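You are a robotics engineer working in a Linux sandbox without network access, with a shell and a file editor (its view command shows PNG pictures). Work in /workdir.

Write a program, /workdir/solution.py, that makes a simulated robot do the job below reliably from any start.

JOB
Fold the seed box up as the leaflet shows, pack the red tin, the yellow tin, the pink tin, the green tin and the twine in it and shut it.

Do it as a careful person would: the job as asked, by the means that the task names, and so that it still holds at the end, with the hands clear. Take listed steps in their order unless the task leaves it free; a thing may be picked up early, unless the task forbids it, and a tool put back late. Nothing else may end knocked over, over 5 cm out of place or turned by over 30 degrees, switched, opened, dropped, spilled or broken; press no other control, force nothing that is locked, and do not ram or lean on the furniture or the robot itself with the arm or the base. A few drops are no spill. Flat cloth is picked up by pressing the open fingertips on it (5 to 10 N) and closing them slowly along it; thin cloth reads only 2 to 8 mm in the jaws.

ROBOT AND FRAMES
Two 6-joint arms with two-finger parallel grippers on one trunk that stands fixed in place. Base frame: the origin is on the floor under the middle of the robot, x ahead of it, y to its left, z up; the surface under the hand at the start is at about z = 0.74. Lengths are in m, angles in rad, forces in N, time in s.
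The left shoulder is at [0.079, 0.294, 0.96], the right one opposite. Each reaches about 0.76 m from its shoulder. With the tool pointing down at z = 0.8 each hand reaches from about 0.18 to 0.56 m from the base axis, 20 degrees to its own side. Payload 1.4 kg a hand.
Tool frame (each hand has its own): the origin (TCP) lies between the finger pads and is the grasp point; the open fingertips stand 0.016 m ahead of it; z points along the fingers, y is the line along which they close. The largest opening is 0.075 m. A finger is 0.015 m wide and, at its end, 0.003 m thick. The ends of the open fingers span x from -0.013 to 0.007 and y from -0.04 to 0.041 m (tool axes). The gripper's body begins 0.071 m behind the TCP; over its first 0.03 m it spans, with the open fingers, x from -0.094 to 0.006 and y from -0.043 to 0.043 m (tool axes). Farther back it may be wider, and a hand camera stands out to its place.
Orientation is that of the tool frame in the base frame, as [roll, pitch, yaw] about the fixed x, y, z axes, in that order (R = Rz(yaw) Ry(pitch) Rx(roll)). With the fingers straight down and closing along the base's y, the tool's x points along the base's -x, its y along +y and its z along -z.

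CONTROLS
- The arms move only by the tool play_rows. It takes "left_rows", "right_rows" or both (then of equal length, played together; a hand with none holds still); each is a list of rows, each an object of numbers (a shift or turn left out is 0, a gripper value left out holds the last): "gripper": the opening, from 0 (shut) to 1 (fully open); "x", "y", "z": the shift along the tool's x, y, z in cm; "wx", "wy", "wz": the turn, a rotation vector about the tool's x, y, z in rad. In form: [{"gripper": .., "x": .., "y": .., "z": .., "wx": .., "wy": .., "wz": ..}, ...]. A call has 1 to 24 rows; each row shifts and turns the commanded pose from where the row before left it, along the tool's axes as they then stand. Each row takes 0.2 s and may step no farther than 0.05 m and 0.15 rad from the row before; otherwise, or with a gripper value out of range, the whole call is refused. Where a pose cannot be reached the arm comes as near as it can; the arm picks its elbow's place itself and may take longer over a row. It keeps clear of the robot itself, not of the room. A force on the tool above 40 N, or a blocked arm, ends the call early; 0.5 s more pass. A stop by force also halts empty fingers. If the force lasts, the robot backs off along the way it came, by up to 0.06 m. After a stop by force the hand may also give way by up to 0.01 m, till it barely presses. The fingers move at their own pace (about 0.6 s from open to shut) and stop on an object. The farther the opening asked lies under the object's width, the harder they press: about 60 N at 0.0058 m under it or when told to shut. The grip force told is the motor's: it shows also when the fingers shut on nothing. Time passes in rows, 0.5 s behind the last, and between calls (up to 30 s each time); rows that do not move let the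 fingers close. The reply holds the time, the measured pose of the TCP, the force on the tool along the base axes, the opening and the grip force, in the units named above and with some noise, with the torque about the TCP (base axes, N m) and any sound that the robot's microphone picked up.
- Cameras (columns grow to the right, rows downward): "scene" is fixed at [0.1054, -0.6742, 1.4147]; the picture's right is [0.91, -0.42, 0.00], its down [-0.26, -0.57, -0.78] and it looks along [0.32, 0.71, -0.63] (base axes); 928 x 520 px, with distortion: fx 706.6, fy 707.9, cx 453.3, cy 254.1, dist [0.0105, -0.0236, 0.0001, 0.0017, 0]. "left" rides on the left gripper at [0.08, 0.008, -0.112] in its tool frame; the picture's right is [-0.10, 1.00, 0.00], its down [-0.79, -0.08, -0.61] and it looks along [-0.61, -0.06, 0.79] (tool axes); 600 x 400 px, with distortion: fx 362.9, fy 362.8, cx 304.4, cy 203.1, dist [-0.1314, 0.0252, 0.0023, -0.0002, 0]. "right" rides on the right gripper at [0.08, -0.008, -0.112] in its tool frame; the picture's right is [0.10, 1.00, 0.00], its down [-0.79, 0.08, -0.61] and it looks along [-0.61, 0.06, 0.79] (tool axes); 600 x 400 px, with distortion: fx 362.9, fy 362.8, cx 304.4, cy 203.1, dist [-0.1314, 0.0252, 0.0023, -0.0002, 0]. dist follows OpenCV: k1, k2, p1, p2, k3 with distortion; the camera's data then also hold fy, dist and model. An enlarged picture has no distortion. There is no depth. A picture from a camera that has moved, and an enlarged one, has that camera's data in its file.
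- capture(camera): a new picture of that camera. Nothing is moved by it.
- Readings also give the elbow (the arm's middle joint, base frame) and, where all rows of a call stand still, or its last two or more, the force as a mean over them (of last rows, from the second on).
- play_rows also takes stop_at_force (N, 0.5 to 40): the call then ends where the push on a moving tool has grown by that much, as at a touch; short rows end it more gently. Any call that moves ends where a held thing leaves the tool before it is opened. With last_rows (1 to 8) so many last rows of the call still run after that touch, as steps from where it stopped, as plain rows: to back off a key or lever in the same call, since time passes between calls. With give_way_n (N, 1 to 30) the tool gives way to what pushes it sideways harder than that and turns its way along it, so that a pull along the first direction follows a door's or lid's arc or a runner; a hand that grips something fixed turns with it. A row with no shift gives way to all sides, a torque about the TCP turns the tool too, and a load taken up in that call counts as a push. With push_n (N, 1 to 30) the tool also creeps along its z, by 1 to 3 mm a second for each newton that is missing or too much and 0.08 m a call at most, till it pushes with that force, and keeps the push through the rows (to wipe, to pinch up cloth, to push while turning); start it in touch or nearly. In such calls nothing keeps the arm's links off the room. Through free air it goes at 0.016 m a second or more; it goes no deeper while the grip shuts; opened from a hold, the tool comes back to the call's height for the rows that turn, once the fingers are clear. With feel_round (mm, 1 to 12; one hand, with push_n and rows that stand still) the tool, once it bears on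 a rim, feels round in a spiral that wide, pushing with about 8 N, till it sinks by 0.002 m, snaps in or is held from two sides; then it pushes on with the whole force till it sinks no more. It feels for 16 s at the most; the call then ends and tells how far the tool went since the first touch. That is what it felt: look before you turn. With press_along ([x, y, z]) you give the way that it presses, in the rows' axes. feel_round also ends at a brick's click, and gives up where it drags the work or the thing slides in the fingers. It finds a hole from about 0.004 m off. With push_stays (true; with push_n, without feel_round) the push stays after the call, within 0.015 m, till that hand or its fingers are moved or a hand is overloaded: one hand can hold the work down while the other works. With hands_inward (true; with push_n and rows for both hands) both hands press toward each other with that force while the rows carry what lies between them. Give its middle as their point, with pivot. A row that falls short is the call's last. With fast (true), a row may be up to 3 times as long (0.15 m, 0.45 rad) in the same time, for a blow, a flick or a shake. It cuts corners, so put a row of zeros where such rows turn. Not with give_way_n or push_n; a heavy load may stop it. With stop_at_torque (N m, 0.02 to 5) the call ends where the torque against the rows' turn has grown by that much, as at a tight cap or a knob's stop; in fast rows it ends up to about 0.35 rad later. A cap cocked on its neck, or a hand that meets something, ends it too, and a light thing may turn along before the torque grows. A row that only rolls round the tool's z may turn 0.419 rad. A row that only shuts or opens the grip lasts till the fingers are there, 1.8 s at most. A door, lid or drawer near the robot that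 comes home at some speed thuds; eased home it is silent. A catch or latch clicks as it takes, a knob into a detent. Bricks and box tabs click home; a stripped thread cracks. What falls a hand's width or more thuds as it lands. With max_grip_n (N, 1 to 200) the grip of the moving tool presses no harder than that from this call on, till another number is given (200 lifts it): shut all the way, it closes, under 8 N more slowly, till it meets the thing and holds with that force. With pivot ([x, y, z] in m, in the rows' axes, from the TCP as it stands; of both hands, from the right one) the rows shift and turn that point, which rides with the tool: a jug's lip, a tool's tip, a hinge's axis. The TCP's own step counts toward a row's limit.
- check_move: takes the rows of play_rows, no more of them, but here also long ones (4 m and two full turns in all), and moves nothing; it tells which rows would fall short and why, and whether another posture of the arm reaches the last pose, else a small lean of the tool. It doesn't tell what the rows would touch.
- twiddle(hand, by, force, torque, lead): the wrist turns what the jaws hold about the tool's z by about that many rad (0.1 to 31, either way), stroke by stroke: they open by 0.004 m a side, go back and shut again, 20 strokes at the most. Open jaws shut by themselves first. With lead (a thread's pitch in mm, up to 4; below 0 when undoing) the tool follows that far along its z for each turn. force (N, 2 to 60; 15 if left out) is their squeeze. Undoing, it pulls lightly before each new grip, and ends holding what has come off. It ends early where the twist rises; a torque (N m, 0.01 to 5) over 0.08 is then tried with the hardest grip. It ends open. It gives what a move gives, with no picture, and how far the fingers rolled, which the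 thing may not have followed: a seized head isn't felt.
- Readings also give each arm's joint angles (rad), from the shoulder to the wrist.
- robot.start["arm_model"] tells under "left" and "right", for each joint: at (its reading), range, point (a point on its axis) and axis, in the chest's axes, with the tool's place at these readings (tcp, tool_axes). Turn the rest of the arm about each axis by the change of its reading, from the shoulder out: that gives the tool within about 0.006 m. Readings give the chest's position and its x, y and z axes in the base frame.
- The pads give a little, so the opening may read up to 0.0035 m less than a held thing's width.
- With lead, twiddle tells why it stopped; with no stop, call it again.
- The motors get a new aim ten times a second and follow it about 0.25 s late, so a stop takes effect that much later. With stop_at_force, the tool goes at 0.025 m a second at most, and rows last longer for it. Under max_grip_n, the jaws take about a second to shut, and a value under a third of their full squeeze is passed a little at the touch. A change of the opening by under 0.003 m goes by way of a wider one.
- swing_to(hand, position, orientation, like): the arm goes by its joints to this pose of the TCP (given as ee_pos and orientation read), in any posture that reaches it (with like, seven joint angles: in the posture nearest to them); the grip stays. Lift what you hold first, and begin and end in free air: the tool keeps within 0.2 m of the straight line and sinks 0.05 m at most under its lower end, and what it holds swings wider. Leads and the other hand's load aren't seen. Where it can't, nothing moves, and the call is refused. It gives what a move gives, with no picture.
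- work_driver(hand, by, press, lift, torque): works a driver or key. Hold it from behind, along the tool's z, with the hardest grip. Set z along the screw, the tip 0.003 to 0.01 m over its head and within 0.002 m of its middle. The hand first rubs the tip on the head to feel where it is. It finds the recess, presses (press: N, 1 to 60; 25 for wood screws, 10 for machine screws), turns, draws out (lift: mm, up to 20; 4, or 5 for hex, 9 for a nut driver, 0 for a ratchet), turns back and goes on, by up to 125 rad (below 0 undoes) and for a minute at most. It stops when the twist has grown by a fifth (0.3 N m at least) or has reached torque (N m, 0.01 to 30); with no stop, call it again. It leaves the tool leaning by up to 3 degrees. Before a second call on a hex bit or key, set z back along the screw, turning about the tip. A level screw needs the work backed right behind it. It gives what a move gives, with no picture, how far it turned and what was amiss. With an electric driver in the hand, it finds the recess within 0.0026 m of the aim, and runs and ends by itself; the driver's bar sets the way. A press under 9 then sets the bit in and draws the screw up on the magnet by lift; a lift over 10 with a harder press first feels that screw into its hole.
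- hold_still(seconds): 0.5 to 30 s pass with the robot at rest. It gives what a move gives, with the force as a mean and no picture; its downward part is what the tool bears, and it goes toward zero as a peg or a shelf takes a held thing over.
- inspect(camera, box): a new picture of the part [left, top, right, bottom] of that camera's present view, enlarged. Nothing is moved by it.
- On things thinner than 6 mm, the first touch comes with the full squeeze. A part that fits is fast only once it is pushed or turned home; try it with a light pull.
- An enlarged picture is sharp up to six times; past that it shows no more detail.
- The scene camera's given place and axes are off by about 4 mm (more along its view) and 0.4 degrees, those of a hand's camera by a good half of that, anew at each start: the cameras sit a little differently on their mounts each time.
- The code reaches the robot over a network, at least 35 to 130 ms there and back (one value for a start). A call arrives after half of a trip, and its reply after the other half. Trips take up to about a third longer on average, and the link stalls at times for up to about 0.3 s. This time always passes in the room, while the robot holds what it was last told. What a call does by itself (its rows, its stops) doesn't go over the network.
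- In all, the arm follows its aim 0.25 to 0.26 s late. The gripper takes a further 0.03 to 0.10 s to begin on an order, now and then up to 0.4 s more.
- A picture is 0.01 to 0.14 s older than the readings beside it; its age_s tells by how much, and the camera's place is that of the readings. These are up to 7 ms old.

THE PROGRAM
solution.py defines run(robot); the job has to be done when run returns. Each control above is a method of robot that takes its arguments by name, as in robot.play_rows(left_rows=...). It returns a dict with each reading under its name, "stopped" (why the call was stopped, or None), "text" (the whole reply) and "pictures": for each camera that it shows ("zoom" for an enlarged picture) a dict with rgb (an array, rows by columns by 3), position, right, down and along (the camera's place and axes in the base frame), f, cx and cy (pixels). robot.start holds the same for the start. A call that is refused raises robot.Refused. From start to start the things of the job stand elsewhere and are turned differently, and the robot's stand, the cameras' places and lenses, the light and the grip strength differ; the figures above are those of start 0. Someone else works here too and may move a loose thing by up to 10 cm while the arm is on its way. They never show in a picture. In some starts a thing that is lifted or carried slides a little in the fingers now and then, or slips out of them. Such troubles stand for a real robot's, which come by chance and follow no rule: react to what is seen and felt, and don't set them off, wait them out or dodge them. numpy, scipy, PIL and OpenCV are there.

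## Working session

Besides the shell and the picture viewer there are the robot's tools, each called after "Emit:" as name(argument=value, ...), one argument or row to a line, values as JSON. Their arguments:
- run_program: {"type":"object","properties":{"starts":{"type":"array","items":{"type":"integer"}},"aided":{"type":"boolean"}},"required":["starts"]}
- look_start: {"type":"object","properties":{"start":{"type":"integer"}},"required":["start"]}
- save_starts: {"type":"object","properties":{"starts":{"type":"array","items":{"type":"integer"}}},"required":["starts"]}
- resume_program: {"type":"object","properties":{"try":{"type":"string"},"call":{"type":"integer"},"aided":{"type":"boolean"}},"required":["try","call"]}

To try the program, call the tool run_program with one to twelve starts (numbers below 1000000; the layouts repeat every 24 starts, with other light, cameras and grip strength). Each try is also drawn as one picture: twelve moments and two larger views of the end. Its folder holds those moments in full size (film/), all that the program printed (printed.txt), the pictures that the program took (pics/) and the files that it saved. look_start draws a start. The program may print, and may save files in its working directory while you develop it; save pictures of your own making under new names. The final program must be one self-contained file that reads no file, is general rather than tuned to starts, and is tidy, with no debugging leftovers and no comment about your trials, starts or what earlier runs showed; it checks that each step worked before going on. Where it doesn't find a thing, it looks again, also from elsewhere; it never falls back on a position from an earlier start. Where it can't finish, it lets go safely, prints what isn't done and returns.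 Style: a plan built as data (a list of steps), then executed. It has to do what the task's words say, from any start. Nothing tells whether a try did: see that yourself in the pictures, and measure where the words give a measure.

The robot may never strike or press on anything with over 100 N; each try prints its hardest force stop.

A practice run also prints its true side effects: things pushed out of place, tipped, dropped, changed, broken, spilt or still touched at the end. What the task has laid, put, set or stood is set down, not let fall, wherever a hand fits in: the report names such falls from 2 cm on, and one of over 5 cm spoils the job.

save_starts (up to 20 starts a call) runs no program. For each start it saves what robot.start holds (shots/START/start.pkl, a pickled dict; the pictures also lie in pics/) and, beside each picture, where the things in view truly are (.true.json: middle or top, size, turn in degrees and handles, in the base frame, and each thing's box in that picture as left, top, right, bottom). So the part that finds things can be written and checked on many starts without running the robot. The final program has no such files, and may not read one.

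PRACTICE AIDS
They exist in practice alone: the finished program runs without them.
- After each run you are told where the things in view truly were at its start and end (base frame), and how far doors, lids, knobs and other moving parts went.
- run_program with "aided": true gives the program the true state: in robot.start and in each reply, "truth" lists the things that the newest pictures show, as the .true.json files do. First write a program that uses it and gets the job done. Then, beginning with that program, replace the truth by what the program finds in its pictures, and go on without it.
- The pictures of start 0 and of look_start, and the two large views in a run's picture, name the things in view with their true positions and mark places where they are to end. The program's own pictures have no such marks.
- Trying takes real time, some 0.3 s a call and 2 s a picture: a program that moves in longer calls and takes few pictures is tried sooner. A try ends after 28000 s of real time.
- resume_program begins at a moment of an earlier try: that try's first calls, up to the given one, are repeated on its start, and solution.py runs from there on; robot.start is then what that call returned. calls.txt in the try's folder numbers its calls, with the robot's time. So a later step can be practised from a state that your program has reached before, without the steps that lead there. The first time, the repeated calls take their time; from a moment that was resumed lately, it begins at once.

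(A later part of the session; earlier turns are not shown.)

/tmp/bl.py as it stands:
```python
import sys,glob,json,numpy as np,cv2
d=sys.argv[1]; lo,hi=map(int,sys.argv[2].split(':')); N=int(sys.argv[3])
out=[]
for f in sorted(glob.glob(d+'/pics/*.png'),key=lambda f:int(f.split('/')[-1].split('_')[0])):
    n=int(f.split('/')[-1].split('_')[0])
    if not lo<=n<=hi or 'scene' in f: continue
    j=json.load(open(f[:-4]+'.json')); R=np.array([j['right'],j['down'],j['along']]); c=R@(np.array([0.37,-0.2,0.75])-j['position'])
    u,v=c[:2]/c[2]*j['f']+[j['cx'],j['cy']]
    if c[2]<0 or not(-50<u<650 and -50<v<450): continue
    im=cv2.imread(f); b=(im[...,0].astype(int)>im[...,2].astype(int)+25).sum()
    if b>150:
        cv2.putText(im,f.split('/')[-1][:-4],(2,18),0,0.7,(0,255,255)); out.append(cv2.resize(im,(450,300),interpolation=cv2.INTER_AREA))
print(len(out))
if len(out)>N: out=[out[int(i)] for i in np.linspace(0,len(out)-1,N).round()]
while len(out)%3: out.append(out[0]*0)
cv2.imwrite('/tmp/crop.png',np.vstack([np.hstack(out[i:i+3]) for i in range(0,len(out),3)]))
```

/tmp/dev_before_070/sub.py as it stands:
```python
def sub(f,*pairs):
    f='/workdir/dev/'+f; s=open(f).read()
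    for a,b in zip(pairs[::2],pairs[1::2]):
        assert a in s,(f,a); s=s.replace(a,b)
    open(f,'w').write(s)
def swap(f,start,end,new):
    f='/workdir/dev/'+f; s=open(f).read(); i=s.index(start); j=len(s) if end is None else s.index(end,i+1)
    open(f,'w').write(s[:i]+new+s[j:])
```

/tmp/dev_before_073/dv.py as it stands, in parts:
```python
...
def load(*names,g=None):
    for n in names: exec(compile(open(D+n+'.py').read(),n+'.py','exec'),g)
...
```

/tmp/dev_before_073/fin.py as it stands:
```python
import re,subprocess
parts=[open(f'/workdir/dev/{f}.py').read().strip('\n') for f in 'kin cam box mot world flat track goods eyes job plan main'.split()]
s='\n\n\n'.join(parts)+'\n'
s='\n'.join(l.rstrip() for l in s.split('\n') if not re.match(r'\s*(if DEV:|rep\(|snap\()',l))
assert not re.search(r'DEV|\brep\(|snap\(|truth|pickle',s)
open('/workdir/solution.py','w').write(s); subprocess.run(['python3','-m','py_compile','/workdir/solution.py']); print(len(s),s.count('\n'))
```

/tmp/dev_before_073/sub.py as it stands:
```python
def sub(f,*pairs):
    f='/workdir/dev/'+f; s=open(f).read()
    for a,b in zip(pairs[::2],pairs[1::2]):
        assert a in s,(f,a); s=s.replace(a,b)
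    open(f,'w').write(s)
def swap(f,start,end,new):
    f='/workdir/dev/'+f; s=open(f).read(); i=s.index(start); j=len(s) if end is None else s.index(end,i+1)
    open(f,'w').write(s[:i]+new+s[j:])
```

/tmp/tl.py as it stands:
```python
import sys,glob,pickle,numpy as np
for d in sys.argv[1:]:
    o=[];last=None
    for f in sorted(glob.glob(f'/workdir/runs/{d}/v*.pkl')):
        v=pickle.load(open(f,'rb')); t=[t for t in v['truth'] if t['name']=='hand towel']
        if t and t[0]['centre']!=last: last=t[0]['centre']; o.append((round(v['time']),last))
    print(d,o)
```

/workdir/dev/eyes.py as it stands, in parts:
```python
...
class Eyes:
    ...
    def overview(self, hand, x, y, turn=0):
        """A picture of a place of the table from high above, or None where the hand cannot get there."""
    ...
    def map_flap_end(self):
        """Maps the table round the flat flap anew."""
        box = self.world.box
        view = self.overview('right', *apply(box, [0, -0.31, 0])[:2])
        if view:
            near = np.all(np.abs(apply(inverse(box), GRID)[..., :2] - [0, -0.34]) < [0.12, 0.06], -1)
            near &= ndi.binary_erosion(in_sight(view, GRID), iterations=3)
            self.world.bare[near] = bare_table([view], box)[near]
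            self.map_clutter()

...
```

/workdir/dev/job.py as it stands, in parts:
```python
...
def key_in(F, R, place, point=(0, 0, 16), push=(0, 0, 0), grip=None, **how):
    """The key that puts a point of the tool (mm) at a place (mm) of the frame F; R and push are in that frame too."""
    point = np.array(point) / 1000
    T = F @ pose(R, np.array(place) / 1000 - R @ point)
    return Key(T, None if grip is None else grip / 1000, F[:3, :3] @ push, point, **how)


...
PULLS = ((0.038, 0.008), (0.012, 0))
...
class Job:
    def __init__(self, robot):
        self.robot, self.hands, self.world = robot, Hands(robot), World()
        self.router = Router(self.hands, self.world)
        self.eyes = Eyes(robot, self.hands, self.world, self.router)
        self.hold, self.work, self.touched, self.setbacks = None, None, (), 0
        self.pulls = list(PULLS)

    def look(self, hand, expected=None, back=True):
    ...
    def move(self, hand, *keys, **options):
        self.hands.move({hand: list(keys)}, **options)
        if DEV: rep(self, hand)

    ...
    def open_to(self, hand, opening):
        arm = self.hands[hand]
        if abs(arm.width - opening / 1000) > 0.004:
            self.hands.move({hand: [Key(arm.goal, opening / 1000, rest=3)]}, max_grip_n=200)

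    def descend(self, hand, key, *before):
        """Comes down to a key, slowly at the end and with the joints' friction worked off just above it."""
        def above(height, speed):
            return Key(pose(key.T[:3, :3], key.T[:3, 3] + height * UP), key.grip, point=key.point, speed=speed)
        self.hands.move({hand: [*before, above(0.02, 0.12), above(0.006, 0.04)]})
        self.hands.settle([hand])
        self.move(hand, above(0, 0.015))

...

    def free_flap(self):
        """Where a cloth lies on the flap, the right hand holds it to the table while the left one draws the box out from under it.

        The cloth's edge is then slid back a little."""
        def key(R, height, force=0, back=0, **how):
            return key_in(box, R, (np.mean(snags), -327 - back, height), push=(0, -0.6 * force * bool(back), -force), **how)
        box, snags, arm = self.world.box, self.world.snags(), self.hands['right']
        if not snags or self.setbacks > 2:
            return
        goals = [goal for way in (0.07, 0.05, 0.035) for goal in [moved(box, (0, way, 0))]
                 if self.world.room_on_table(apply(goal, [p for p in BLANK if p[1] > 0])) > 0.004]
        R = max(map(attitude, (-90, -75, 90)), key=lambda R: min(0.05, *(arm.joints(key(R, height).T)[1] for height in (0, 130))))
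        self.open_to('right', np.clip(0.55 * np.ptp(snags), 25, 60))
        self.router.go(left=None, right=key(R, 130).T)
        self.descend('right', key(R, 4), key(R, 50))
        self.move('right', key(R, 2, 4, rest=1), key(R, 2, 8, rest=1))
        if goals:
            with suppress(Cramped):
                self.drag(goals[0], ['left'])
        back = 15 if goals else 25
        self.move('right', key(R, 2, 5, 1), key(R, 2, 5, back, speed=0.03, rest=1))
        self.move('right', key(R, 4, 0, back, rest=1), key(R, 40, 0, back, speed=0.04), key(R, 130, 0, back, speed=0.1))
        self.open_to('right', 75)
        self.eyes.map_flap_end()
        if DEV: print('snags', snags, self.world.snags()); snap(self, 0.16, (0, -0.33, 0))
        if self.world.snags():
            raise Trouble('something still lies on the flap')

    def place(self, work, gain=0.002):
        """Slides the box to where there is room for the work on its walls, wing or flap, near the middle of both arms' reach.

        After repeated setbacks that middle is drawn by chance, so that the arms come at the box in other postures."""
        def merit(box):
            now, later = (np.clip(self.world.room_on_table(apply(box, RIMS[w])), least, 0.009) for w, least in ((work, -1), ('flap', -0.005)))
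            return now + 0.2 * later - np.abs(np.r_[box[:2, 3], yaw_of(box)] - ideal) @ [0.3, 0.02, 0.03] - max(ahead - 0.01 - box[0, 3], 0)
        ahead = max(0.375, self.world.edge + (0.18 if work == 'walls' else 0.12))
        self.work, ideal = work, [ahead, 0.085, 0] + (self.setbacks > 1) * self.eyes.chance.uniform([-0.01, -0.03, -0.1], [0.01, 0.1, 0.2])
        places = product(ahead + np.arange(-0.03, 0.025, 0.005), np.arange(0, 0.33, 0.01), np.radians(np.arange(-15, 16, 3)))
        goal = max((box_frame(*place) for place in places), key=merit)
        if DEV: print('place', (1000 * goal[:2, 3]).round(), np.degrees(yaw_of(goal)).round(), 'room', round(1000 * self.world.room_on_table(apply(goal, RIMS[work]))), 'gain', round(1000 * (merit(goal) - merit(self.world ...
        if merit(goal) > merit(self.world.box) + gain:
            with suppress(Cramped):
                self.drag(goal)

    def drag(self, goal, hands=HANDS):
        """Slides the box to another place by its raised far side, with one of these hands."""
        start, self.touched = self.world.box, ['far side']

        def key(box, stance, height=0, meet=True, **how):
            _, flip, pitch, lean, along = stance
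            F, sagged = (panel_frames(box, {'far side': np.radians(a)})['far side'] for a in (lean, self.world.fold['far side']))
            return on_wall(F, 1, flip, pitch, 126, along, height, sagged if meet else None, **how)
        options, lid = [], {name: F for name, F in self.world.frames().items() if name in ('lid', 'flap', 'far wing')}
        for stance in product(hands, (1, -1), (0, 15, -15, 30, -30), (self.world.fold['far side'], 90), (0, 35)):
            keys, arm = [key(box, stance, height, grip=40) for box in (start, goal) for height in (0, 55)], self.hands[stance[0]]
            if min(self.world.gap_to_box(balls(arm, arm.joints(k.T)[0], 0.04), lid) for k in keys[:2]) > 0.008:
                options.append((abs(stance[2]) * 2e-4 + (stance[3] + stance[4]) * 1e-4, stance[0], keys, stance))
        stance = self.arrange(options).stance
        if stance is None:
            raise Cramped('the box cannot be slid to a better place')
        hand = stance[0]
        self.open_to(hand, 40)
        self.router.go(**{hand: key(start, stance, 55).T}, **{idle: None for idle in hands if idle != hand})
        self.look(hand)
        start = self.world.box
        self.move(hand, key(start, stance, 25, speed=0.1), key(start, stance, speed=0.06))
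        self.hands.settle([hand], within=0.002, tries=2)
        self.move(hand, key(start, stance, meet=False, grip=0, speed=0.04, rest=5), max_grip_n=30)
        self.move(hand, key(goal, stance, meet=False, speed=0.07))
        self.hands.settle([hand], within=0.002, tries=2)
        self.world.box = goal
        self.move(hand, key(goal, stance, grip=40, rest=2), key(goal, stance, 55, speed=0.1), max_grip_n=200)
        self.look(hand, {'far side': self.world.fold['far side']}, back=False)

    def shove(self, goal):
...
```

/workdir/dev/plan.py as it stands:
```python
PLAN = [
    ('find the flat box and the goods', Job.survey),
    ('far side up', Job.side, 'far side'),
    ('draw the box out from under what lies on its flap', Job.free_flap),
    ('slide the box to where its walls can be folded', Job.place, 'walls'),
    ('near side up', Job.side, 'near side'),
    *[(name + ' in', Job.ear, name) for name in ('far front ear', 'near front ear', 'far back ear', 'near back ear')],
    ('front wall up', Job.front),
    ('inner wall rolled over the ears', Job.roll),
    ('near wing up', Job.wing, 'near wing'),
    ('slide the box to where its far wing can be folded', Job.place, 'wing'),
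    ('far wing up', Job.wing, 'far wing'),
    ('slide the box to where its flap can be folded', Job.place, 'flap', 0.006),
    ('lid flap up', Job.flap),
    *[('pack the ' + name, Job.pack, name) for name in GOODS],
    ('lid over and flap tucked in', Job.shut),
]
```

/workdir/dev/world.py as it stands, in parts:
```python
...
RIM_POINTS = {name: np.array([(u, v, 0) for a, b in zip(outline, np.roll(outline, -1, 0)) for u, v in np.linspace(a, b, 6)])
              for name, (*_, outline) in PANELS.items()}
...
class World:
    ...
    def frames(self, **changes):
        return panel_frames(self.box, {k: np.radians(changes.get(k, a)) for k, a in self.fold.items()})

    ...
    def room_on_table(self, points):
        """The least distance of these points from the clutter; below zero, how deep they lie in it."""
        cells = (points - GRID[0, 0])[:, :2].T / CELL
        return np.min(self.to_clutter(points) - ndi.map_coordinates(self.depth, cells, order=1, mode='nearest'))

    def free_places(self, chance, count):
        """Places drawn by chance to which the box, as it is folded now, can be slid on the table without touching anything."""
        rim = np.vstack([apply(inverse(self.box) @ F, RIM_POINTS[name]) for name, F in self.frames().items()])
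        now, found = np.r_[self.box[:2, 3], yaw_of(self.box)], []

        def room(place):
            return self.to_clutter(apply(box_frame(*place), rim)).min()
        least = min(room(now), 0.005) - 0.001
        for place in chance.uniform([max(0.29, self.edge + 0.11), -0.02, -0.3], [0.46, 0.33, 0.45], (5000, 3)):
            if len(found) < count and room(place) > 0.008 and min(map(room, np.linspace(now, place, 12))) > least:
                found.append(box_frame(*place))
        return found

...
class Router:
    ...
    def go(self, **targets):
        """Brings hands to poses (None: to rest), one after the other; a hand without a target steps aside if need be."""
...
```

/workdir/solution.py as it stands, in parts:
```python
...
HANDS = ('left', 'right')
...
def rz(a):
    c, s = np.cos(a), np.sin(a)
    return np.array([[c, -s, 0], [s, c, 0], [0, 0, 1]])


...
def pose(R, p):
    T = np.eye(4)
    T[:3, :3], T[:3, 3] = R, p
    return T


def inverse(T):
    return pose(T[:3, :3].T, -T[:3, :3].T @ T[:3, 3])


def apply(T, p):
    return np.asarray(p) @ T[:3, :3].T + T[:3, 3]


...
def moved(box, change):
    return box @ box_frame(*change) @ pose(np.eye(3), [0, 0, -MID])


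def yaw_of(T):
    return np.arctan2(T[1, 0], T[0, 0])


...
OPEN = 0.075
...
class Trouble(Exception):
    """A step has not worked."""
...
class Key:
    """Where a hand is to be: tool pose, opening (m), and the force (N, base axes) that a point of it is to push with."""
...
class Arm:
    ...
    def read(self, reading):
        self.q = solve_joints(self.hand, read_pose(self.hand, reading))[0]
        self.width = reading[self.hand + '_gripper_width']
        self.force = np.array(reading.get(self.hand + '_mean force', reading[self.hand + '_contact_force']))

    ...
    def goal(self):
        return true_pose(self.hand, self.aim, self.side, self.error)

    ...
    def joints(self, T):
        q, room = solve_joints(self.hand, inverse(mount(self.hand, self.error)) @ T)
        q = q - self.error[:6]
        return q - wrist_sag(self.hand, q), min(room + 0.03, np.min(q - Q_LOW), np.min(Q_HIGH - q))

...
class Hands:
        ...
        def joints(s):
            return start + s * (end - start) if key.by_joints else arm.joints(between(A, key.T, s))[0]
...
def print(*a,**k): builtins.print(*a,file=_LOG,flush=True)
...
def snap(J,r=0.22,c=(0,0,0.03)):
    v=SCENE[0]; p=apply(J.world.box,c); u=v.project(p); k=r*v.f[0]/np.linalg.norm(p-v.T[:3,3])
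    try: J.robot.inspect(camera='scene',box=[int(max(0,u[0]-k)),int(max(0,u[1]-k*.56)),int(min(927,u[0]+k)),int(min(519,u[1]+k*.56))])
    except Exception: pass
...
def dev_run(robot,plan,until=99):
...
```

View /tmp/crop.png

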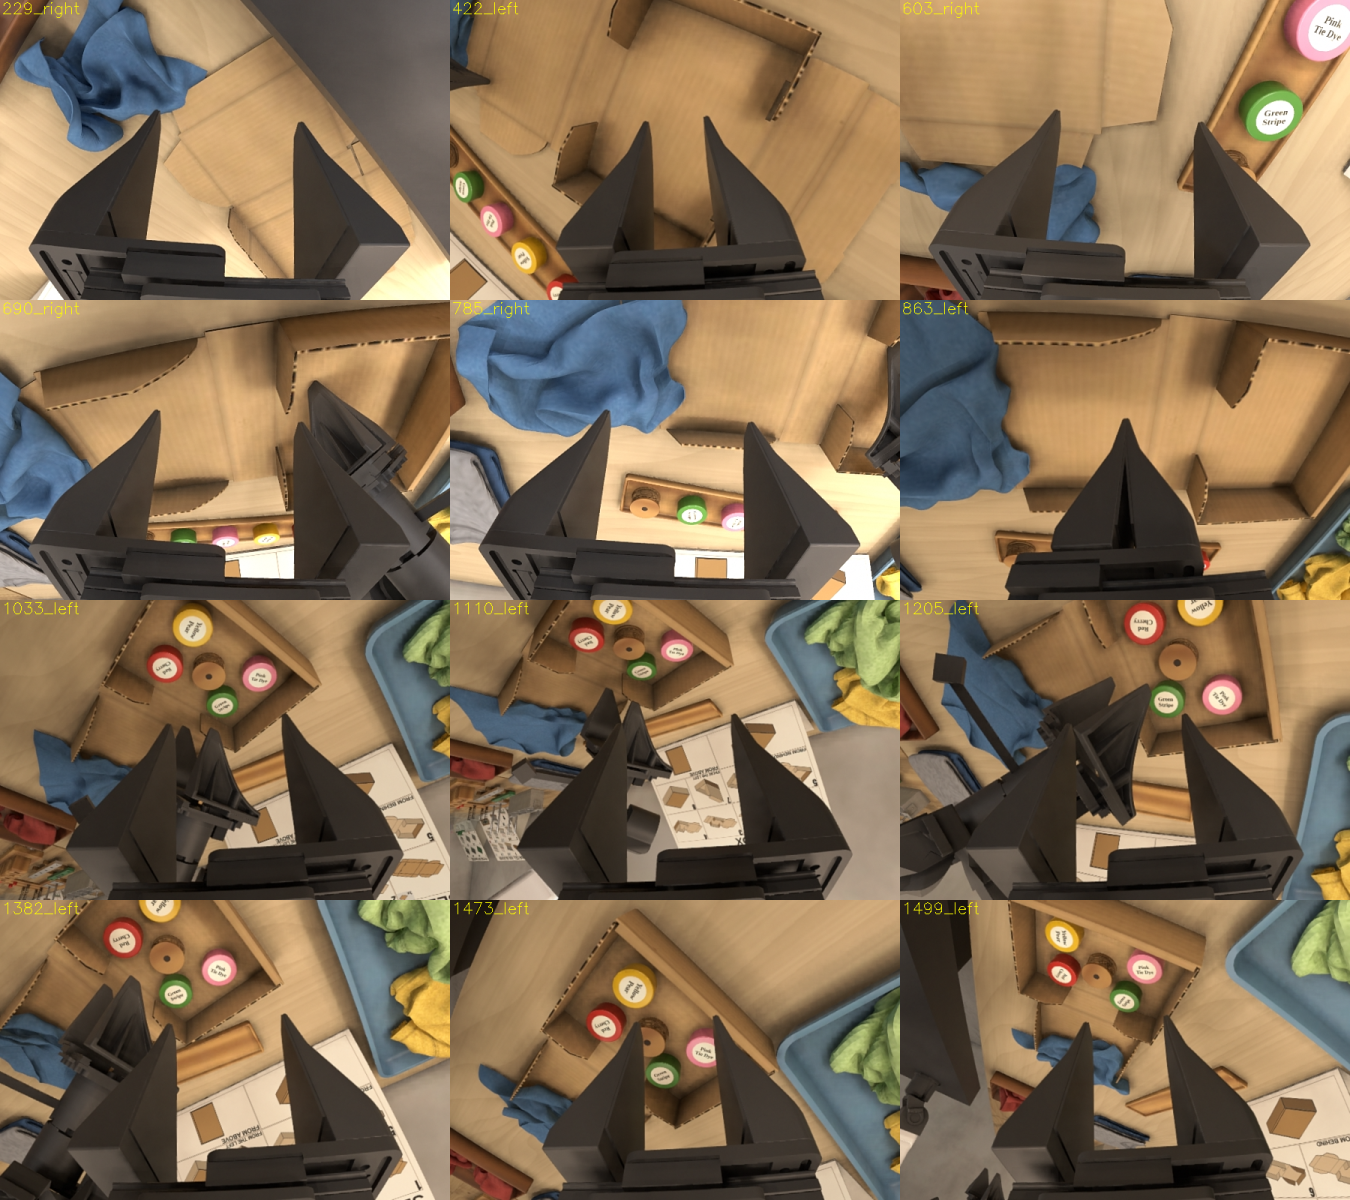

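```bash
cd /workdir; F="== 2" N=75 dev/lg 074 23 | grep -v "view" | cut -c1-130; F="== 21" N=200 dev/lg 074 75 | sed -n '/FORCED/,$p' | cut -c1-130 | head -40; python3 /tmp/bl.py runs/074_start23 229:330 6
```

```text
## 23
== 2 draw the box out from under what lies on its flap
[296] R 68 -327 5 e 0 0 1 w24.9/0 n 0 1 -2 | box 280 90 -12
look v39 err 1 1 -0 | 
[308] L 101 0 30 e 0 0 1 w2.2/39 n 0 0 -1 | box 281 90 -13 FS=82
[309] L 103 65 32 e 2 -3 3 w2.3/29 n 0 1 -1 | box 298 150 -12 tilt 1 back=-1
[313] L 107 4 81 e 0 4 -3 w40.4/0 n 0 -1 1 | box 298 150 -12
look v41 err 1 1 0 | 
[317] R 54 -412 1 e -4 -6 -1 w24.9/0 n 0 -1 -6 | box 298 134 -13
snags [60, 65, 70, 75] [60, 65, 70]
TROUBLE [<1896 in free_flap>] something still lies on the flap | 
look v44 err 0 0 0 | 
[355] R 43 -328 4 e -2 -1 2 w32.8/0 n 0 1 -12 | box 298 134 -13 tilt 1 flap=-2
[357] R 38 -364 0 e -7 -12 -2 w33.1/1 n 0 0 -7 | box 296 112 -14 flap=-1
snags [15, 20, 25, 30, 35, 40, 45, 50, 55, 60, 65, 70, 75] []
-- call 224 t 368 cpu 7
== 3 slide the box to where its walls can be folded
place [375. 140.] 6.0 room 11 gain 92.1
look v46 err 0 0 -0 | 
TROUBLE [<1912 in place>, <1933 in drag>, <1605 in look>] the box has shifted | 
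look v48 err 0 1 -0 | 
place [375. 140.] 6.0 room 11 gain 120.9
look v49 err 1 -0 0 | 
[401] L 98 0 29 e -2 0 -1 w2.1/52 n 0 0 0 | box 297 111 -14
[403] L 156 82 29 e -3 -2 -0 w2.2/30 n 0 0 0 | box 369 141 6
look v51 err 2 1 0 | 
place [375. 140.] 6.0 room 11 gain -0.0
-- call 250 t 410 cpu 6
== 4 near side up
arrange 0.0108 ['left', 25, -1, 0] [-40, -100]
look v52 err 1 1 0 | 
[431] R -43 -102 -2 e -3 -2 -3 w0.1/44 n -4 0 -16 | box 369 140 6
[438] L -146 24 -0 e 2 -1 1 w74.9/0 n 6 0 -6 | box 371 140 5
level -0.1 -0.6
[442] L -74 22 2 e 1 -3 1 w71.4/6 n 6 0 -17 | box 371 139 5 NS=3
[443] L -73 23 2 e 2 -2 1 w71.3/9 n 6 0 -16 | NS=8
[445] L -65 23 -1 e 10 -2 -2 w56.4/0 n 4 0 -12 | NS=6
look v54 err 0 2 0 NS:2/6 | 
[463] L -154 21 1 e 3 -4 2 w74.9/0 n 0 0 -3 | box 371 140 5
[465] L -145 23 -0 e 3 -2 1 w75.0/0 n 6 0 -6 | box 372 139 4
[466] L -136 23 21 e 6 -2 2 w75.0/1 n 7 0 -1 | box 374 138 3 NS=32
[467] L -126 22 34 e 7 -3 3 w75.0/1 n 4 0 -1 | NS=52
[468] L -106 22 47 e 5 -3 2 w75.0/0 n 2 0 -2 | box 374 138 3 tilt 1 back=1 NS=77 front=-2
[470] L -91 22 47 e -1 -3 1 w75.0/0 n 2 1 -1 | box 374 138 3 NS=94 front=0
[470] L -76 21 44 e -1 -4 2 w75.0/0 n 2 1 -3 | NS=112
[472] L -63 21 36 e 1 -4 2 w75.0/1 n 2 1 -4 | NS=133 NFE=-0
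[472] L -60 22 32 e -3 -3 8 w75.0/0 n 2 1 -10 | NBE=-4 NS=138 NFE=-3
[473] L -57 21 31 e -1 -4 7 w75.0/0 n 3 1 -14 | NBE=-7 NS=140 NFE=-6
[484] L -114 22 90 e 2 -3 5 w74.9/0 n 0 1 -4 | NBE=-0 NS=84 NFE=-0
look v56 err 0 1 0 | 
-- call 299 t 491 cpu 6
== 5 far front ear in
arrange 0.0198 ('left', -1, 0, 82) [-60, -250]
look v57 err 2 1 0 | box 374 139 3
[504] R -60 -246 -0 e 0 4 -2 w0.1/44 n 0 -1 -12 | flap=2
[508] L 82 117 31 e -4 2 -4 w34.4/0 n 0 0 2 | FFE=2
[513] L 77 35 34 e -3 1 -2 w2.6/19 n 0 0 1 | FFE=152 FS=80 lid=1 front=-1
[522] L 54 73 37 e -2 0 -3 w2.6/20 n 0 0 1 | FFE=90 lid=0
TROUBLE [<2353 in shut>, <2436 in tuck_flap>, <2550 in flush1>] FORCED before flush | 
TROUBLE [<1854 in recover>, <680 in go>] no free way for the arms | 
  view 0  share 0.80 score 49 lead 11 doubt 3.5 {'back': 74, 'lid': 94, 'flap': 74}
  view 1  share 0.71 score 27 lead 1 doubt 2.2 {'back': 77, 'lid': 91, 'flap': 79}
  view 2  share 0.80 score 121 lead 26 doubt 1.8 {'back': 91, 'lid': 75, 'flap': 86}
  view 0 wide share 0.61 score -21 lead 57 doubt 3.2 {np.str_('back'): 93, np.str_('lid'): 48, np.str_('flap'): 59}
  view 1 wide share 0.61 score -108 lead 9 doubt 2.0 {np.str_('back'): 94, np.str_('lid'): 32, np.str_('flap'): 50}
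  view 2 wide share 0.57 score -196 lead 90 doubt 1.7 {np.str_('back'): 89, np.str_('lid'): 52, np.str_('flap'): 61}
  view 0 wide share 0.88 score 93 lead 8 doubt 3.5 {np.str_('back'): 95, np.str_('lid'): 71, np.str_('flap'): 64}
  view 1 wide share 0.89 score 170 lead 8 doubt 2.3 {np.str_('back'): 95, np.str_('lid'): 72, np.str_('flap'): 63}
look v124 err -1 -2 -0 flap:63/93 lid:72/82 inner:97/92 | 
place [380.  70.] 6.0 room 10 gain 6.9
arrange 0.0188 ['left', 0, 1, 0] None
[1457] L 0 40 46 e 0 3 -6 w36.0/0 n 0 0 -13 | flap=86 lid=93
[1460] L 0 41 46 e 0 5 -7 w36.0/0 n 0 -1 -13 | box 381 132 -5 flap=85 lid=95
[1469] L 2 57 123 e 2 2 -2 w36.0/0 n 0 0 1 | box 381 133 -5
  view 0  share 0.86 score 53 lead 5 doubt 4.0 {'back': 92, 'lid': 91}
  view 1  share 0.84 score 100 lead 15 doubt 2.5 {'back': 93, 'lid': 90}
look v126 err -1 -4 -0 lid:90/95 inner:97/92 flap:64/85 | 
-- call 801 t 1483 cpu 81
DONE
5
```

View /tmp/crop.png

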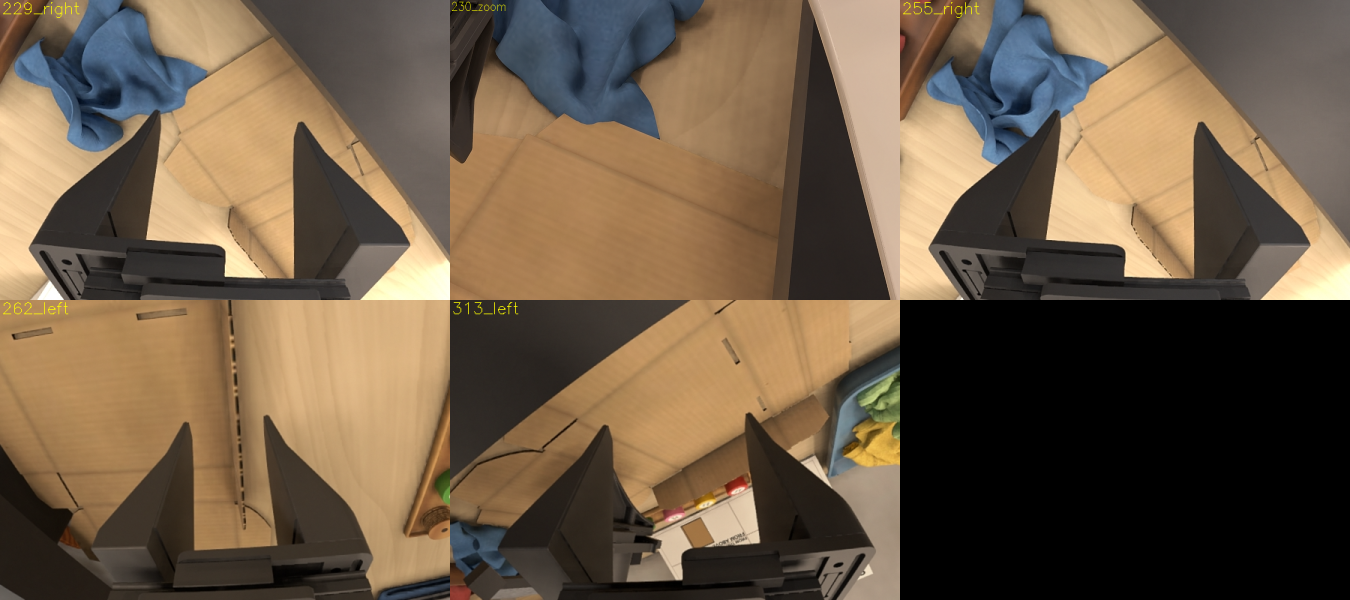

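```bash
cd /workdir/dev; python3 - <<'E'
exec(open('/workdir/dev/sub.py').read())
swap('job.py','    def free_flap(self):','    def place(self','''    def free_flap(self):
        """Where a cloth lies on the flap, the right hand holds it to the table and draws it back, while the left one pulls the box away."""
        def key(R, height, force=0, back=0, **how):
            return key_in(box, R, (np.mean(snags), -327 - back, height), push=(0, -0.3 * force * bool(back), -force), **how)
        if self.met_cloth:
            self.eyes.map_flap_end()
        box, snags, arm = self.world.box, self.world.snags(), self.hands['right']
        if not snags or self.setbacks > 3:
            return
        self.met_cloth, front = True, [point for point in self.world.rim() if point[1] > 0]
        goals = [goal for way in (0.07, 0.05, 0.03) for goal in [moved(box, (0, way, 0))] if self.world.room_on_table(apply(goal, front)) > 0.004]
        R = max(map(attitude, (-90, -75, 90)), key=lambda R: min(0.05, *(arm.joints(key(R, height).T)[1] for height in (0, 130))))
        self.open_to('right', np.clip(0.55 * np.ptp(snags), 30, 60))
        self.router.go(left=None, right=key(R, 130).T)
        self.descend('right', key(R, 4), key(R, 50))
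        self.move('right', key(R, 2, 4, rest=1), key(R, 2, 9, rest=1))
        self.drag([*goals, box][0], [key(R, 2, 9, 1), key(R, 2, 9, 25, speed=0.02, rest=8)])
        self.move('right', key(R, 4, 0, 25, rest=1), key(R, 40, 0, 25, speed=0.04), key(R, 130, 0, 25, speed=0.1))
        self.eyes.map_flap_end()
        if DEV: print('snags', snags, self.world.snags()); snap(self, 0.16, (0, -0.33, 0))
        if self.world.snags():
            raise Trouble('something still lies on the flap')

''')
sub('job.py','''    def drag(self, goal, hands=HANDS):
        """Slides the box to another place by its raised far side, with one of these hands."""
        start, self.touched = self.world.box, ['far side']
''','''    def drag(self, goal, tug=()):
        """Slides the box to another place by its raised far side; it is held there while the right hand goes through the keys of a tug."""
        start, self.touched, hands = self.world.box, ['far side'], ['left'] if tug else HANDS
''','''        self.world.box = goal
        self.move(hand, key(goal, stance, grip=40, rest=2)''','''        self.world.box = goal
        if tug:
            self.move('right', *tug)
        self.move(hand, key(goal, stance, grip=40, rest=2)''',
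"        self.pulls = list(PULLS)\n","        self.pulls, self.met_cloth = list(PULLS), False\n")
sub('world.py','''    def free_places(self, chance, count):
        """Places drawn by chance to which the box, as it is folded now, can be slid on the table without touching anything."""
        rim = np.vstack([apply(inverse(self.box) @ F, RIM_POINTS[name]) for name, F in self.frames().items()])
        now, found = ''','''    def rim(self):
        """Points along the edges of the box as it is folded now, in its own frame."""
        return np.vstack([apply(inverse(self.box) @ F, RIM_POINTS[name]) for name, F in self.frames().items()])

    def free_places(self, chance, count):
        """Places drawn by chance to which the box can be slid on the table without touching anything."""
        rim, now, found = self.rim(), ''')
sub('eyes.py','''        box = self.world.box
        view = self.overview('right', *apply(box, [0, -0.31, 0])[:2])''','''        box = self.world.box
        self.hands.move({'right': [Key(self.hands['right'].goal, OPEN, rest=2)]}, max_grip_n=200)
        self.router.go(left=None)
        view = self.overview('right', *apply(box, [0.03, -0.31, 0])[:2])''')
sub('plan.py',"""    ('slide the box to where its flap can""","""    ('make sure that the flap is still free', Job.free_flap),
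    ('slide the box to where its flap can""")
E
cat > d8.py <<'E'
def run(robot): dev_run(robot,PLAN[:4]+[PLAN[2]],5)
E
./mk d8; python3 -m pyflakes ../solution.py 2>&1 | head -5
```

```text
python3.13: No module named pyflakes
```

Emit:
run_program(
  starts=[23,47],
  aided=true,
)

```text
start 23: the program ran to its end; ended at 531 s after 319 calls; force stops 0; side effects: none; picture: runs/075_start23/film.png
truly, at the start (base frame, m): seed box middle [0.289, 0.086, 0.742], turned 174.0 degrees; red tin middle [0.623, 0.116, 0.755], turned -37.0 degrees; seed box inside top [0.289, 0.084, 0.743], turned 174.0 degrees; yellow tin middle [0.614, 0.05, 0.755], turned -20.0 degrees; pink tin middle [0.605, -0.015, 0.755], turned -3.0 degrees; green tin middle [0.597, -0.08, 0.755], turned 14.0 degrees; twine middle [0.588, -0.146, 0.756], turned -97.0 degrees; seed box lid middle [0.268, -0.113, 0.742], turned to 0.7 degrees (shut 90.0, open 0.0); seed box left lid wing middle [0.378, -0.128, 0.742], turned to -0.0 degrees (shut 90.0, open 0.0); seed box lid flap middle [0.258, -0.204, 0.744], turned to 0.1 degrees (shut 90.0, open 0.0); seed box back wall middle [0.278, -0.016, 0.742], turned to 0.0 degrees (shut 90.0, open 0.0); hand towel middle [0.34, -0.267, 0.76]; seed box left back ear middle [0.4, -0.029, 0.741], turned to 0.0 degrees (shut 90.0, open 0.0); seed box right lid wing middle [0.157, -0.104, 0.742], turned to -0.0 degrees (shut 90.0, open 0.0); seed box front wall middle [0.3, 0.187, 0.742], turned to -0.0 degrees (shut 90.0, open 0.0); seed box wall top middle [0.304, 0.216, 0.742], turned to 0.0 degrees (shut 90.0, open 0.0)
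truly, at the end (base frame, m): seed box middle [0.359, 0.165, 0.742], turned -173.0 degrees; red tin middle [0.623, 0.116, 0.755], turned -37.0 degrees; seed box inside top [0.359, 0.164, 0.743], turned -173.0 degrees; yellow tin middle [0.614, 0.05, 0.755], turned -20.0 degrees; pink tin middle [0.605, -0.015, 0.755], turned -3.0 degrees; green tin middle [0.597, -0.08, 0.755], turned 14.0 degrees; twine middle [0.588, -0.146, 0.756], turned -97.0 degrees; seed box lid flap middle [0.392, -0.124, 0.742], turned to -0.4 degrees (shut 90.0, open 0.0); hand towel middle [0.351, -0.266, 0.753]; seed box lid middle [0.381, -0.033, 0.742], turned to 0.2 degrees (shut 90.0, open 0.0); seed box right lid wing middle [0.271, -0.048, 0.742], turned to 0.1 degrees (shut 90.0, open 0.0); seed box left lid wing middle [0.492, -0.023, 0.742], turned to 0.0 degrees (shut 90.0, open 0.0); seed box back wall middle [0.37, 0.064, 0.742], turned to -0.1 degrees (shut 90.0, open 0.0); seed box left back ear middle [0.469, 0.076, 0.767], turned to -0.4 degrees (shut 90.0, open 0.0); seed box right back ear middle [0.249, 0.05, 0.742], turned to 0.1 degrees (shut 90.0, open 0.0); seed box inner wall middle [0.341, 0.324, 0.742], turned to 0.0 degrees (shut 90.0, open 0.0)
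truly, parts that move: seed box lid turns from 90 (shut) to 0 (open) degrees: 0.7 at the start, -0.6 to 0.7 on the way, 0.2 at the end; seed box left lid wing turns from 90 (shut) to 0 (open) degrees: -0 at the start, -0 to -0 on the way, 0 at the end; seed box lid flap turns from 90 (shut) to 0 (open) degrees: 0.1 at the start, -0.8 to 0.1 on the way, -0.4 at the end; seed box back wall turns from 90 (shut) to 0 (open) degrees: 0 at the start, -1.2 to 0.3 on the way, -0.1 at the end; seed box left back ear turns from 90 (shut) to 0 (open) degrees: 0 at the start, -8.6 to 0 on the way, -0.4 at the end; seed box right lid wing turns from 90 (shut) to 0 (open) degrees: -0 at the start, -0 to 0.1 on the way, 0.1 at the end; seed box front wall turns from 90 (shut) to 0 (open) degrees: -0 at the start, -0.1 to 1.3 on the way, 0.1 at the end; seed box wall top turns from 90 (shut) to 0 (open) degrees: 0 at the start, 0 to 0.4 on the way, 0.3 at the end

start 47: the program ran to its end; ended at 362 s after 224 calls; force stops 0; side effects: none; picture: runs/075_start47/film.png
truly, at the start (base frame, m): seed box middle [0.289, 0.086, 0.742], turned 174.0 degrees; red tin middle [0.623, 0.116, 0.755], turned -37.0 degrees; seed box inside top [0.289, 0.084, 0.743], turned 174.0 degrees; yellow tin middle [0.614, 0.05, 0.755], turned -20.0 degrees; pink tin middle [0.605, -0.015, 0.755], turned -3.0 degrees; green tin middle [0.597, -0.08, 0.755], turned 14.0 degrees; twine middle [0.588, -0.146, 0.756], turned -97.0 degrees; seed box front wall middle [0.3, 0.187, 0.742], turned to -0.0 degrees (shut 90.0, open 0.0); seed box wall top middle [0.304, 0.216, 0.742], turned to 0.0 degrees (shut 90.0, open 0.0); seed box left side middle [0.411, 0.072, 0.742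], turned to -0.0 degrees (shut 90.0, open 0.0); seed box inner wall middle [0.307, 0.244, 0.742], turned to 0.0 degrees (shut 90.0, open 0.0); seed box left front ear middle [0.422, 0.174, 0.742], turned to -0.0 degrees (shut 90.0, open 0.0); seed box right side middle [0.168, 0.099, 0.742], turned to -0.0 degrees (shut 90.0, open 0.0); seed box back wall middle [0.278, -0.016, 0.742], turned to 0.0 degrees (shut 90.0, open 0.0); seed box right front ear middle [0.179, 0.201, 0.742], turned to -0.0 degrees (shut 90.0, open 0.0); seed box lid middle [0.268, -0.113, 0.742], turned to 0.7 degrees (shut 90.0, open 0.0)
truly, at the end (base frame, m): seed box middle [0.37, 0.15, 0.742], turned -176.0 degrees; red tin middle [0.623, 0.116, 0.755], turned -37.0 degrees; seed box inside top [0.37, 0.148, 0.743], turned -176.0 degrees; yellow tin middle [0.614, 0.05, 0.755], turned -20.0 degrees; pink tin middle [0.605, -0.015, 0.755], turned -3.0 degrees; green tin middle [0.597, -0.08, 0.755], turned 14.0 degrees; twine middle [0.588, -0.146, 0.756], turned -97.0 degrees; seed box lid flap middle [0.392, -0.141, 0.742], turned to 0.3 degrees (shut 90.0, open 0.0); hand towel middle [0.329, -0.275, 0.757]; seed box lid middle [0.385, -0.049, 0.742], turned to -0.1 degrees (shut 90.0, open 0.0); seed box right lid wing middle [0.274, -0.06, 0.742], turned to 0.1 degrees (shut 90.0, open 0.0); seed box left lid wing middle [0.496, -0.043, 0.742], turned to 0.2 degrees (shut 90.0, open 0.0); seed box back wall middle [0.377, 0.048, 0.742], turned to -0.1 degrees (shut 90.0, open 0.0); seed box left back ear middle [0.478, 0.056, 0.767], turned to -1.1 degrees (shut 90.0, open 0.0); seed box right back ear middle [0.256, 0.039, 0.742], turned to 0.3 degrees (shut 90.0, open 0.0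); red sock middle [0.397, -0.465, 0.765]
truly, parts that move: seed box front wall turns from 90 (shut) to 0 (open) degrees: -0 at the start, -0.1 to 2.4 on the way, 0.4 at the end; seed box wall top turns from 90 (shut) to 0 (open) degrees: 0 at the start, 0 to 0.4 on the way, 0.4 at the end; seed box left side turns from 90 (shut) to 0 (open) degrees: -0 at the start, -0.1 to 136.4 on the way, 80.8 at the end; seed box inner wall turns from 90 (shut) to 0 (open) degrees: 0 at the start, 0 to 0 on the way, 0 at the end; seed box left front ear turns from 90 (shut) to 0 (open) degrees: -0 at the start, -2.6 to 0.4 on the way, -1.1 at the end; seed box right side turns from 90 (shut) to 0 (open) degrees: -0 at the start, -0 to 0.2 on the way, 0.2 at the end; seed box back wall turns from 90 (shut) to 0 (open) degrees: 0 at the start, -1.6 to 0.5 on the way, -0.1 at the end; seed box right front ear turns from 90 (shut) to 0 (open) degrees: -0 at the start, -0 to 2.3 on the way, 0.8 at the end
```

```bash
cd /workdir; python3 /tmp/tl.py 075_start23 075_start47; F="== 2" N=75 dev/lg 075 23 47 | grep -v "view\|^look" | cut -c1-150; python3 - <<'E'
import glob,cv2,numpy as np
o=[]
for s in (23,47):
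    fs=sorted(glob.glob(f'/workdir/runs/075_start{s}/pics/*.png'),key=lambda f:int(f.split('/')[-1].split('_')[0]))
    for i,f in enumerate(fs):
        if 'right' in f and (i==len(fs)-1 or 'zoom' in fs[i+1]):
            im=cv2.imread(f); cv2.putText(im,f'{s} '+f.split('/')[-1][:-4],(2,18),0,0.7,(0,255,255)); o.append(cv2.resize(im,(450,300)))
while len(o)%3: o.append(o[0]*0)
cv2.imwrite('/tmp/crop.png',np.vstack([np.hstack(o[i:i+3]) for i in range(0,len(o),3)]))
E
```

```text
075_start23 [(12, [0.34, -0.267, 0.76]), (195, [0.338, -0.268, 0.758]), (208, [0.34, -0.272, 0.756]), (238, [0.341, -0.274, 0.757]), (256, [0.342, -0.274, 0.756]), (270, [0.341, -0.267, 0.755]), (272, [0.341, -0.268, 0.755]), (316, [0.34, -0.267, 0.755]), (328, [0.34, -0.271, 0.755]), (391, [0.341, -0.27, 0.755]), (420, [0.341, -0.27, 0.756]), (454, [0.353, -0.256, 0.755]), (470, [0.353, -0.257, 0.754]), (483, [0.351, -0.268, 0.753]), (497, [0.351, -0.266, 0.753])]
075_start47 [(12, [0.34, -0.267, 0.76]), (246, [0.33, -0.27, 0.758]), (260, [0.329, -0.272, 0.757]), (286, [0.331, -0.272, 0.757]), (318, [0.329, -0.276, 0.757]), (332, [0.329, -0.275, 0.757])]
## 23
== 2 draw the box out from under what lies on its flap
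[199] L 99 1 27 e -1 1 -2 w2.0/57 n 0 0 1 | FS=82
[201] L 102 64 29 e -1 -4 -1 w2.3/30 n 0 1 0 | box 299 147 -6 tilt 1
[206] R 46 -422 1 e -2 0 -1 w30.4/0 n 0 -3 -7 | box 299 147 -7 tilt 1 front=1
[208] L 107 5 83 e 0 5 -1 w40.3/0 n 0 -1 0 | box 299 139 -7
TROUBLE [<1891 in free_flap>, <1944 in drag>, <1610 in look>] the box has shifted | 
[250] R 46 -324 7 e 1 3 3 w33.2/0 n 0 0 -3 | box 300 137 -7
[258] L 99 -1 29 e -2 -1 -1 w40.2/0 n 0 0 0 | box 300 137 -6
[262] L 96 0 31 e 0 0 1 w2.2/46 n 0 0 -1 | box 303 137 -7 FS=90
[263] L 97 23 32 e 4 -3 3 w2.3/30 n 0 0 -1 | box 306 159 -7 tilt 1 back=-1
[268] R 47 -382 1 e 2 0 -1 w33.0/0 n 0 -3 -7 | box 302 162 -8
[270] L 99 1 83 e -3 1 -1 w39.9/0 n 0 0 0 | box 300 148 -10 FS=83
TROUBLE [<1891 in free_flap>, <1944 in drag>, <1610 in look>] the box has shifted | 
[321] L 98 2 27 e -2 1 -2 w2.5/30 n 0 0 1 | FS=82
[326] R 64 -352 1 e 1 0 -1 w30.0/0 n 0 -3 -7 | box 298 142 -11 tilt 1
[328] L 109 -3 85 e 1 -3 1 w39.9/0 n 0 1 -1 | box 297 133 -11
snags [50, 55, 60, 65, 70, 75] [55, 60, 65, 70, 75]
TROUBLE [<1896 in free_flap>] something still lies on the flap | 
[383] L 100 1 29 e -1 1 0 w2.2/51 n 0 0 -0 | FS=80
[384] L 102 26 29 e 0 -4 0 w2.3/30 n 0 1 -0 | box 303 155 -10
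[389] R 61 -387 -1 e -7 -5 -3 w29.7/0 n 0 -2 -8 | box 304 155 -10
[391] L 111 5 81 e 0 5 -2 w40.7/0 n 0 -1 1 | box 303 146 -11
TROUBLE [<1891 in free_flap>, <1944 in drag>, <1610 in look>] the box has shifted | 
-- call 250 t 422 cpu 25
== 3 slide the box to where its walls can be folded
place [375. 150.] 6.0 room 8 gain 100.4
[437] L 97 1 26 e 0 1 -4 w2.5/48 n 0 0 2 | box 305 146 -11 FS=89
[438] L 158 50 28 e 1 2 -2 w2.6/30 n 0 0 1 | box 373 152 7
[442] L 106 -2 84 e 1 -2 -1 w40.5/0 n 0 0 0 | FS=83
-- call 266 t 446 cpu 3
== 4 draw the box out from under what lies on its flap
[475] L 99 2 30 e -1 2 1 w2.5/51 n 0 0 -1 | box 376 152 7
[477] L 100 0 31 e 1 2 1 w2.6/30 n 0 0 -1 | box 377 152 7
## 47
== 2 draw the box out from under what lies on its flap
[240] R 66 -328 1 e -1 -1 -1 w28.3/1 n 0 0 -8 | box 278 89 -13
[248] L 101 0 29 e -1 0 -0 w40.0/0 n 0 0 0 | box 277 89 -13
[250] L 100 0 29 e -1 0 -1 w2.1/29 n 0 0 0 | box 279 88 -13
[253] L 100 69 28 e 0 -2 -1 w2.2/30 n 0 1 1 | box 294 152 -13
[258] R 65 -426 -0 e -3 -4 -2 w29.7/0 n 0 -2 -6 | box 294 152 -12
[260] L 109 1 84 e -1 1 0 w40.6/0 n 0 0 -0 | box 293 139 -13
TROUBLE [<1891 in free_flap>, <1944 in drag>, <1610 in look>] the box has shifted | 
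[309] L 100 -1 31 e -1 -1 2 w2.5/27 n 0 0 -1 | box 294 139 -13 FS=80
[310] L 101 65 32 e 2 -5 3 w2.2/26 n 0 1 -1 | box 310 201 -13 tilt 1 back=-1
[316] R 54 -430 -1 e -6 -8 -3 w30.2/0 n 0 -2 -7 | box 310 203 -13 tilt 1
[318] L 110 4 78 e 0 4 -5 w40.2/0 n 0 -1 2 | box 310 203 -13
[324] R 59 -417 134 e 4 2 4 w30.2/0 n 0 1 -3 | NFE=1
snags [45, 50, 55, 60, 65, 70, 75] []
-- call 206 t 334 cpu 9
== 3 slide the box to where its walls can be folded
place [375. 140.] 3.0 room 12 gain 82.1
[344] L 94 -1 24 e -3 -1 -6 w2.4/46 n 0 1 3 | FS=89
[346] L 159 -12 27 e -2 -1 -2 w2.4/29 n 0 0 1 | box 369 150 4 tilt 1 back=0
[349] L 107 -2 87 e 3 -2 3 w40.5/0 n 0 0 -1 | box 370 150 4 FS=81
-- call 219 t 353 cpu 3
== 4 draw the box out from under what lies on its flap
-- call 224 t 362 cpu 1
```

View /tmp/crop.png

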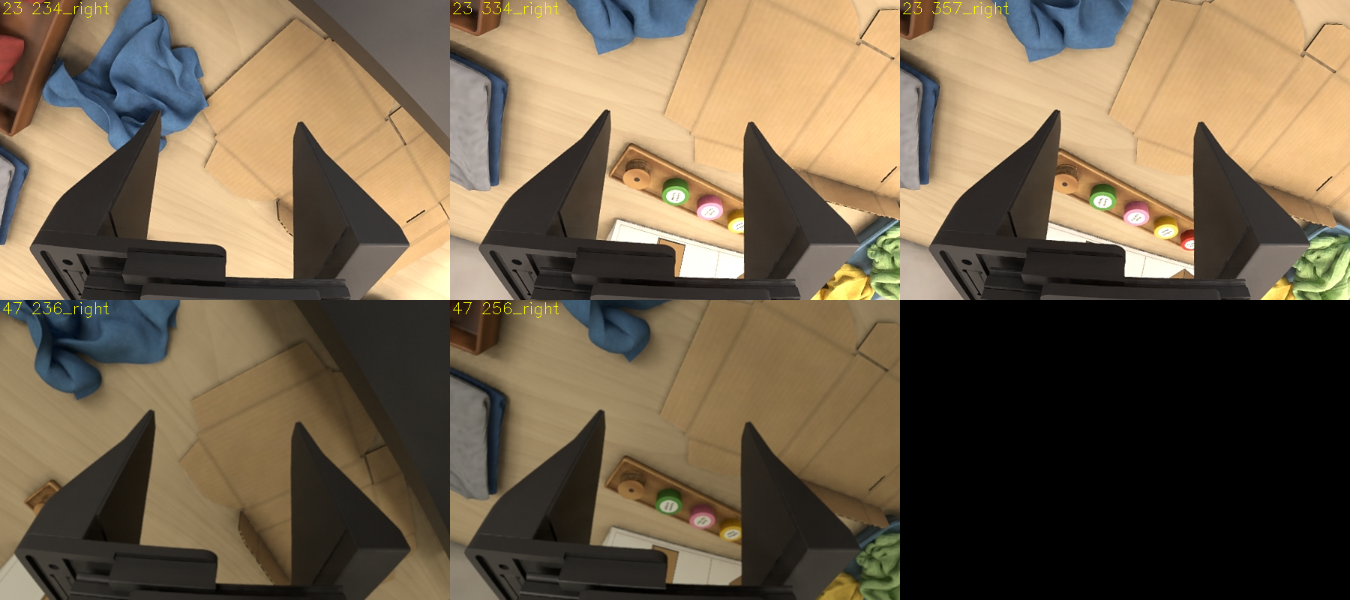

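```bash
cd /workdir/dev; python3 - <<'E'
exec(open('/workdir/dev/sub.py').read())
sub('job.py','''        goals = [goal for way in (0.07, 0.05, 0.03) for goal in [moved(box, (0, way, 0))] if self.world.room_on_table(apply(goal, front)) > 0.004]
''','''        goals = [box @ pose(rz(turn), np.array([0, way, 0])) for way, turn in product((0.1, 0.07, 0.04), (0, 0.12, 0.24))]
''','''        self.drag([*goals, box][0], [key(R, 2, 9, 1), key(R, 2, 9, 25, speed=0.02, rest=8)])
''','''        for goal in [goal for goal in goals if self.world.room_on_table(apply(goal, front)) > 0.004] + [box]:
            with suppress(Cramped):
                self.drag(goal, [key(R, 2, 9, 1), key(R, 2, 9, 25, speed=0.02, rest=8)])
                break
''')
E
./mk d8; cat > /tmp/ff.py <<'E'
exec(open('/tmp/ch.py').read().split("\nif __name__=='__main__':\n  for")[0])
for r in ('075_start23','075_start47','074_start75','074_start15','073_start72'):
    J=load(r+'/ck_2_*'); log=[]
    def nop(*a,**k): pass
    def drag(goal,tug=()):
        def stop(*a,**k): raise Stop
        J.open_to=stop
        try: Job.drag(J,goal,tug)
        except Stop: log.append((np.round(1000*J.world.box[:2,3]),np.round(1000*goal[:2,3]),round(np.degrees(yaw_of(goal))))); J.world.box=goal
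        finally: J.open_to=nop
    J.open_to=J.descend=J.move=J.router.go=J.eyes.map_flap_end=nop; J.drag=drag; snap=nop
    try: J.free_flap()
    except Trouble as e: log.append(e)
    print(r,log)
E
timeout 100 python3 /tmp/ff.py | cut -c1-170; cd /workdir; python3 dev/fin.py; cp solution.py /tmp/final_076.py
```

```text
snags [20, 25, 30, 35, 40, 45, 50, 55, 60, 65, 70, 75] []
075_start23 [(array([293.,  83.]), array([306., 182.]), -1)]
snags [60, 65, 70, 75] []
075_start47 [(array([280.,  82.]), array([305., 179.]), -15)]
snags [-75, -70, -65, -60, -55, -50, -45, -40, -35, -30, -25, -20, -15, -10, -5, 0, 5, 10, 15, 20, 25, 30, 35, 40, 45, 50, 55, 60, 65, 70, 75] []
074_start75 [(array([283., -23.]), array([274.,  47.]), 7)]
snags [-30, -25, -20, 60, 65, 70] []
074_start15 [(array([311., 100.]), array([309., 200.]), 1)]
snags [30, 35, 40, 45, 50, 55, 60, 65, 70, 75] []
073_start72 [(array([283.,  96.]), array([290., 196.]), -4)]
134779 2472
```

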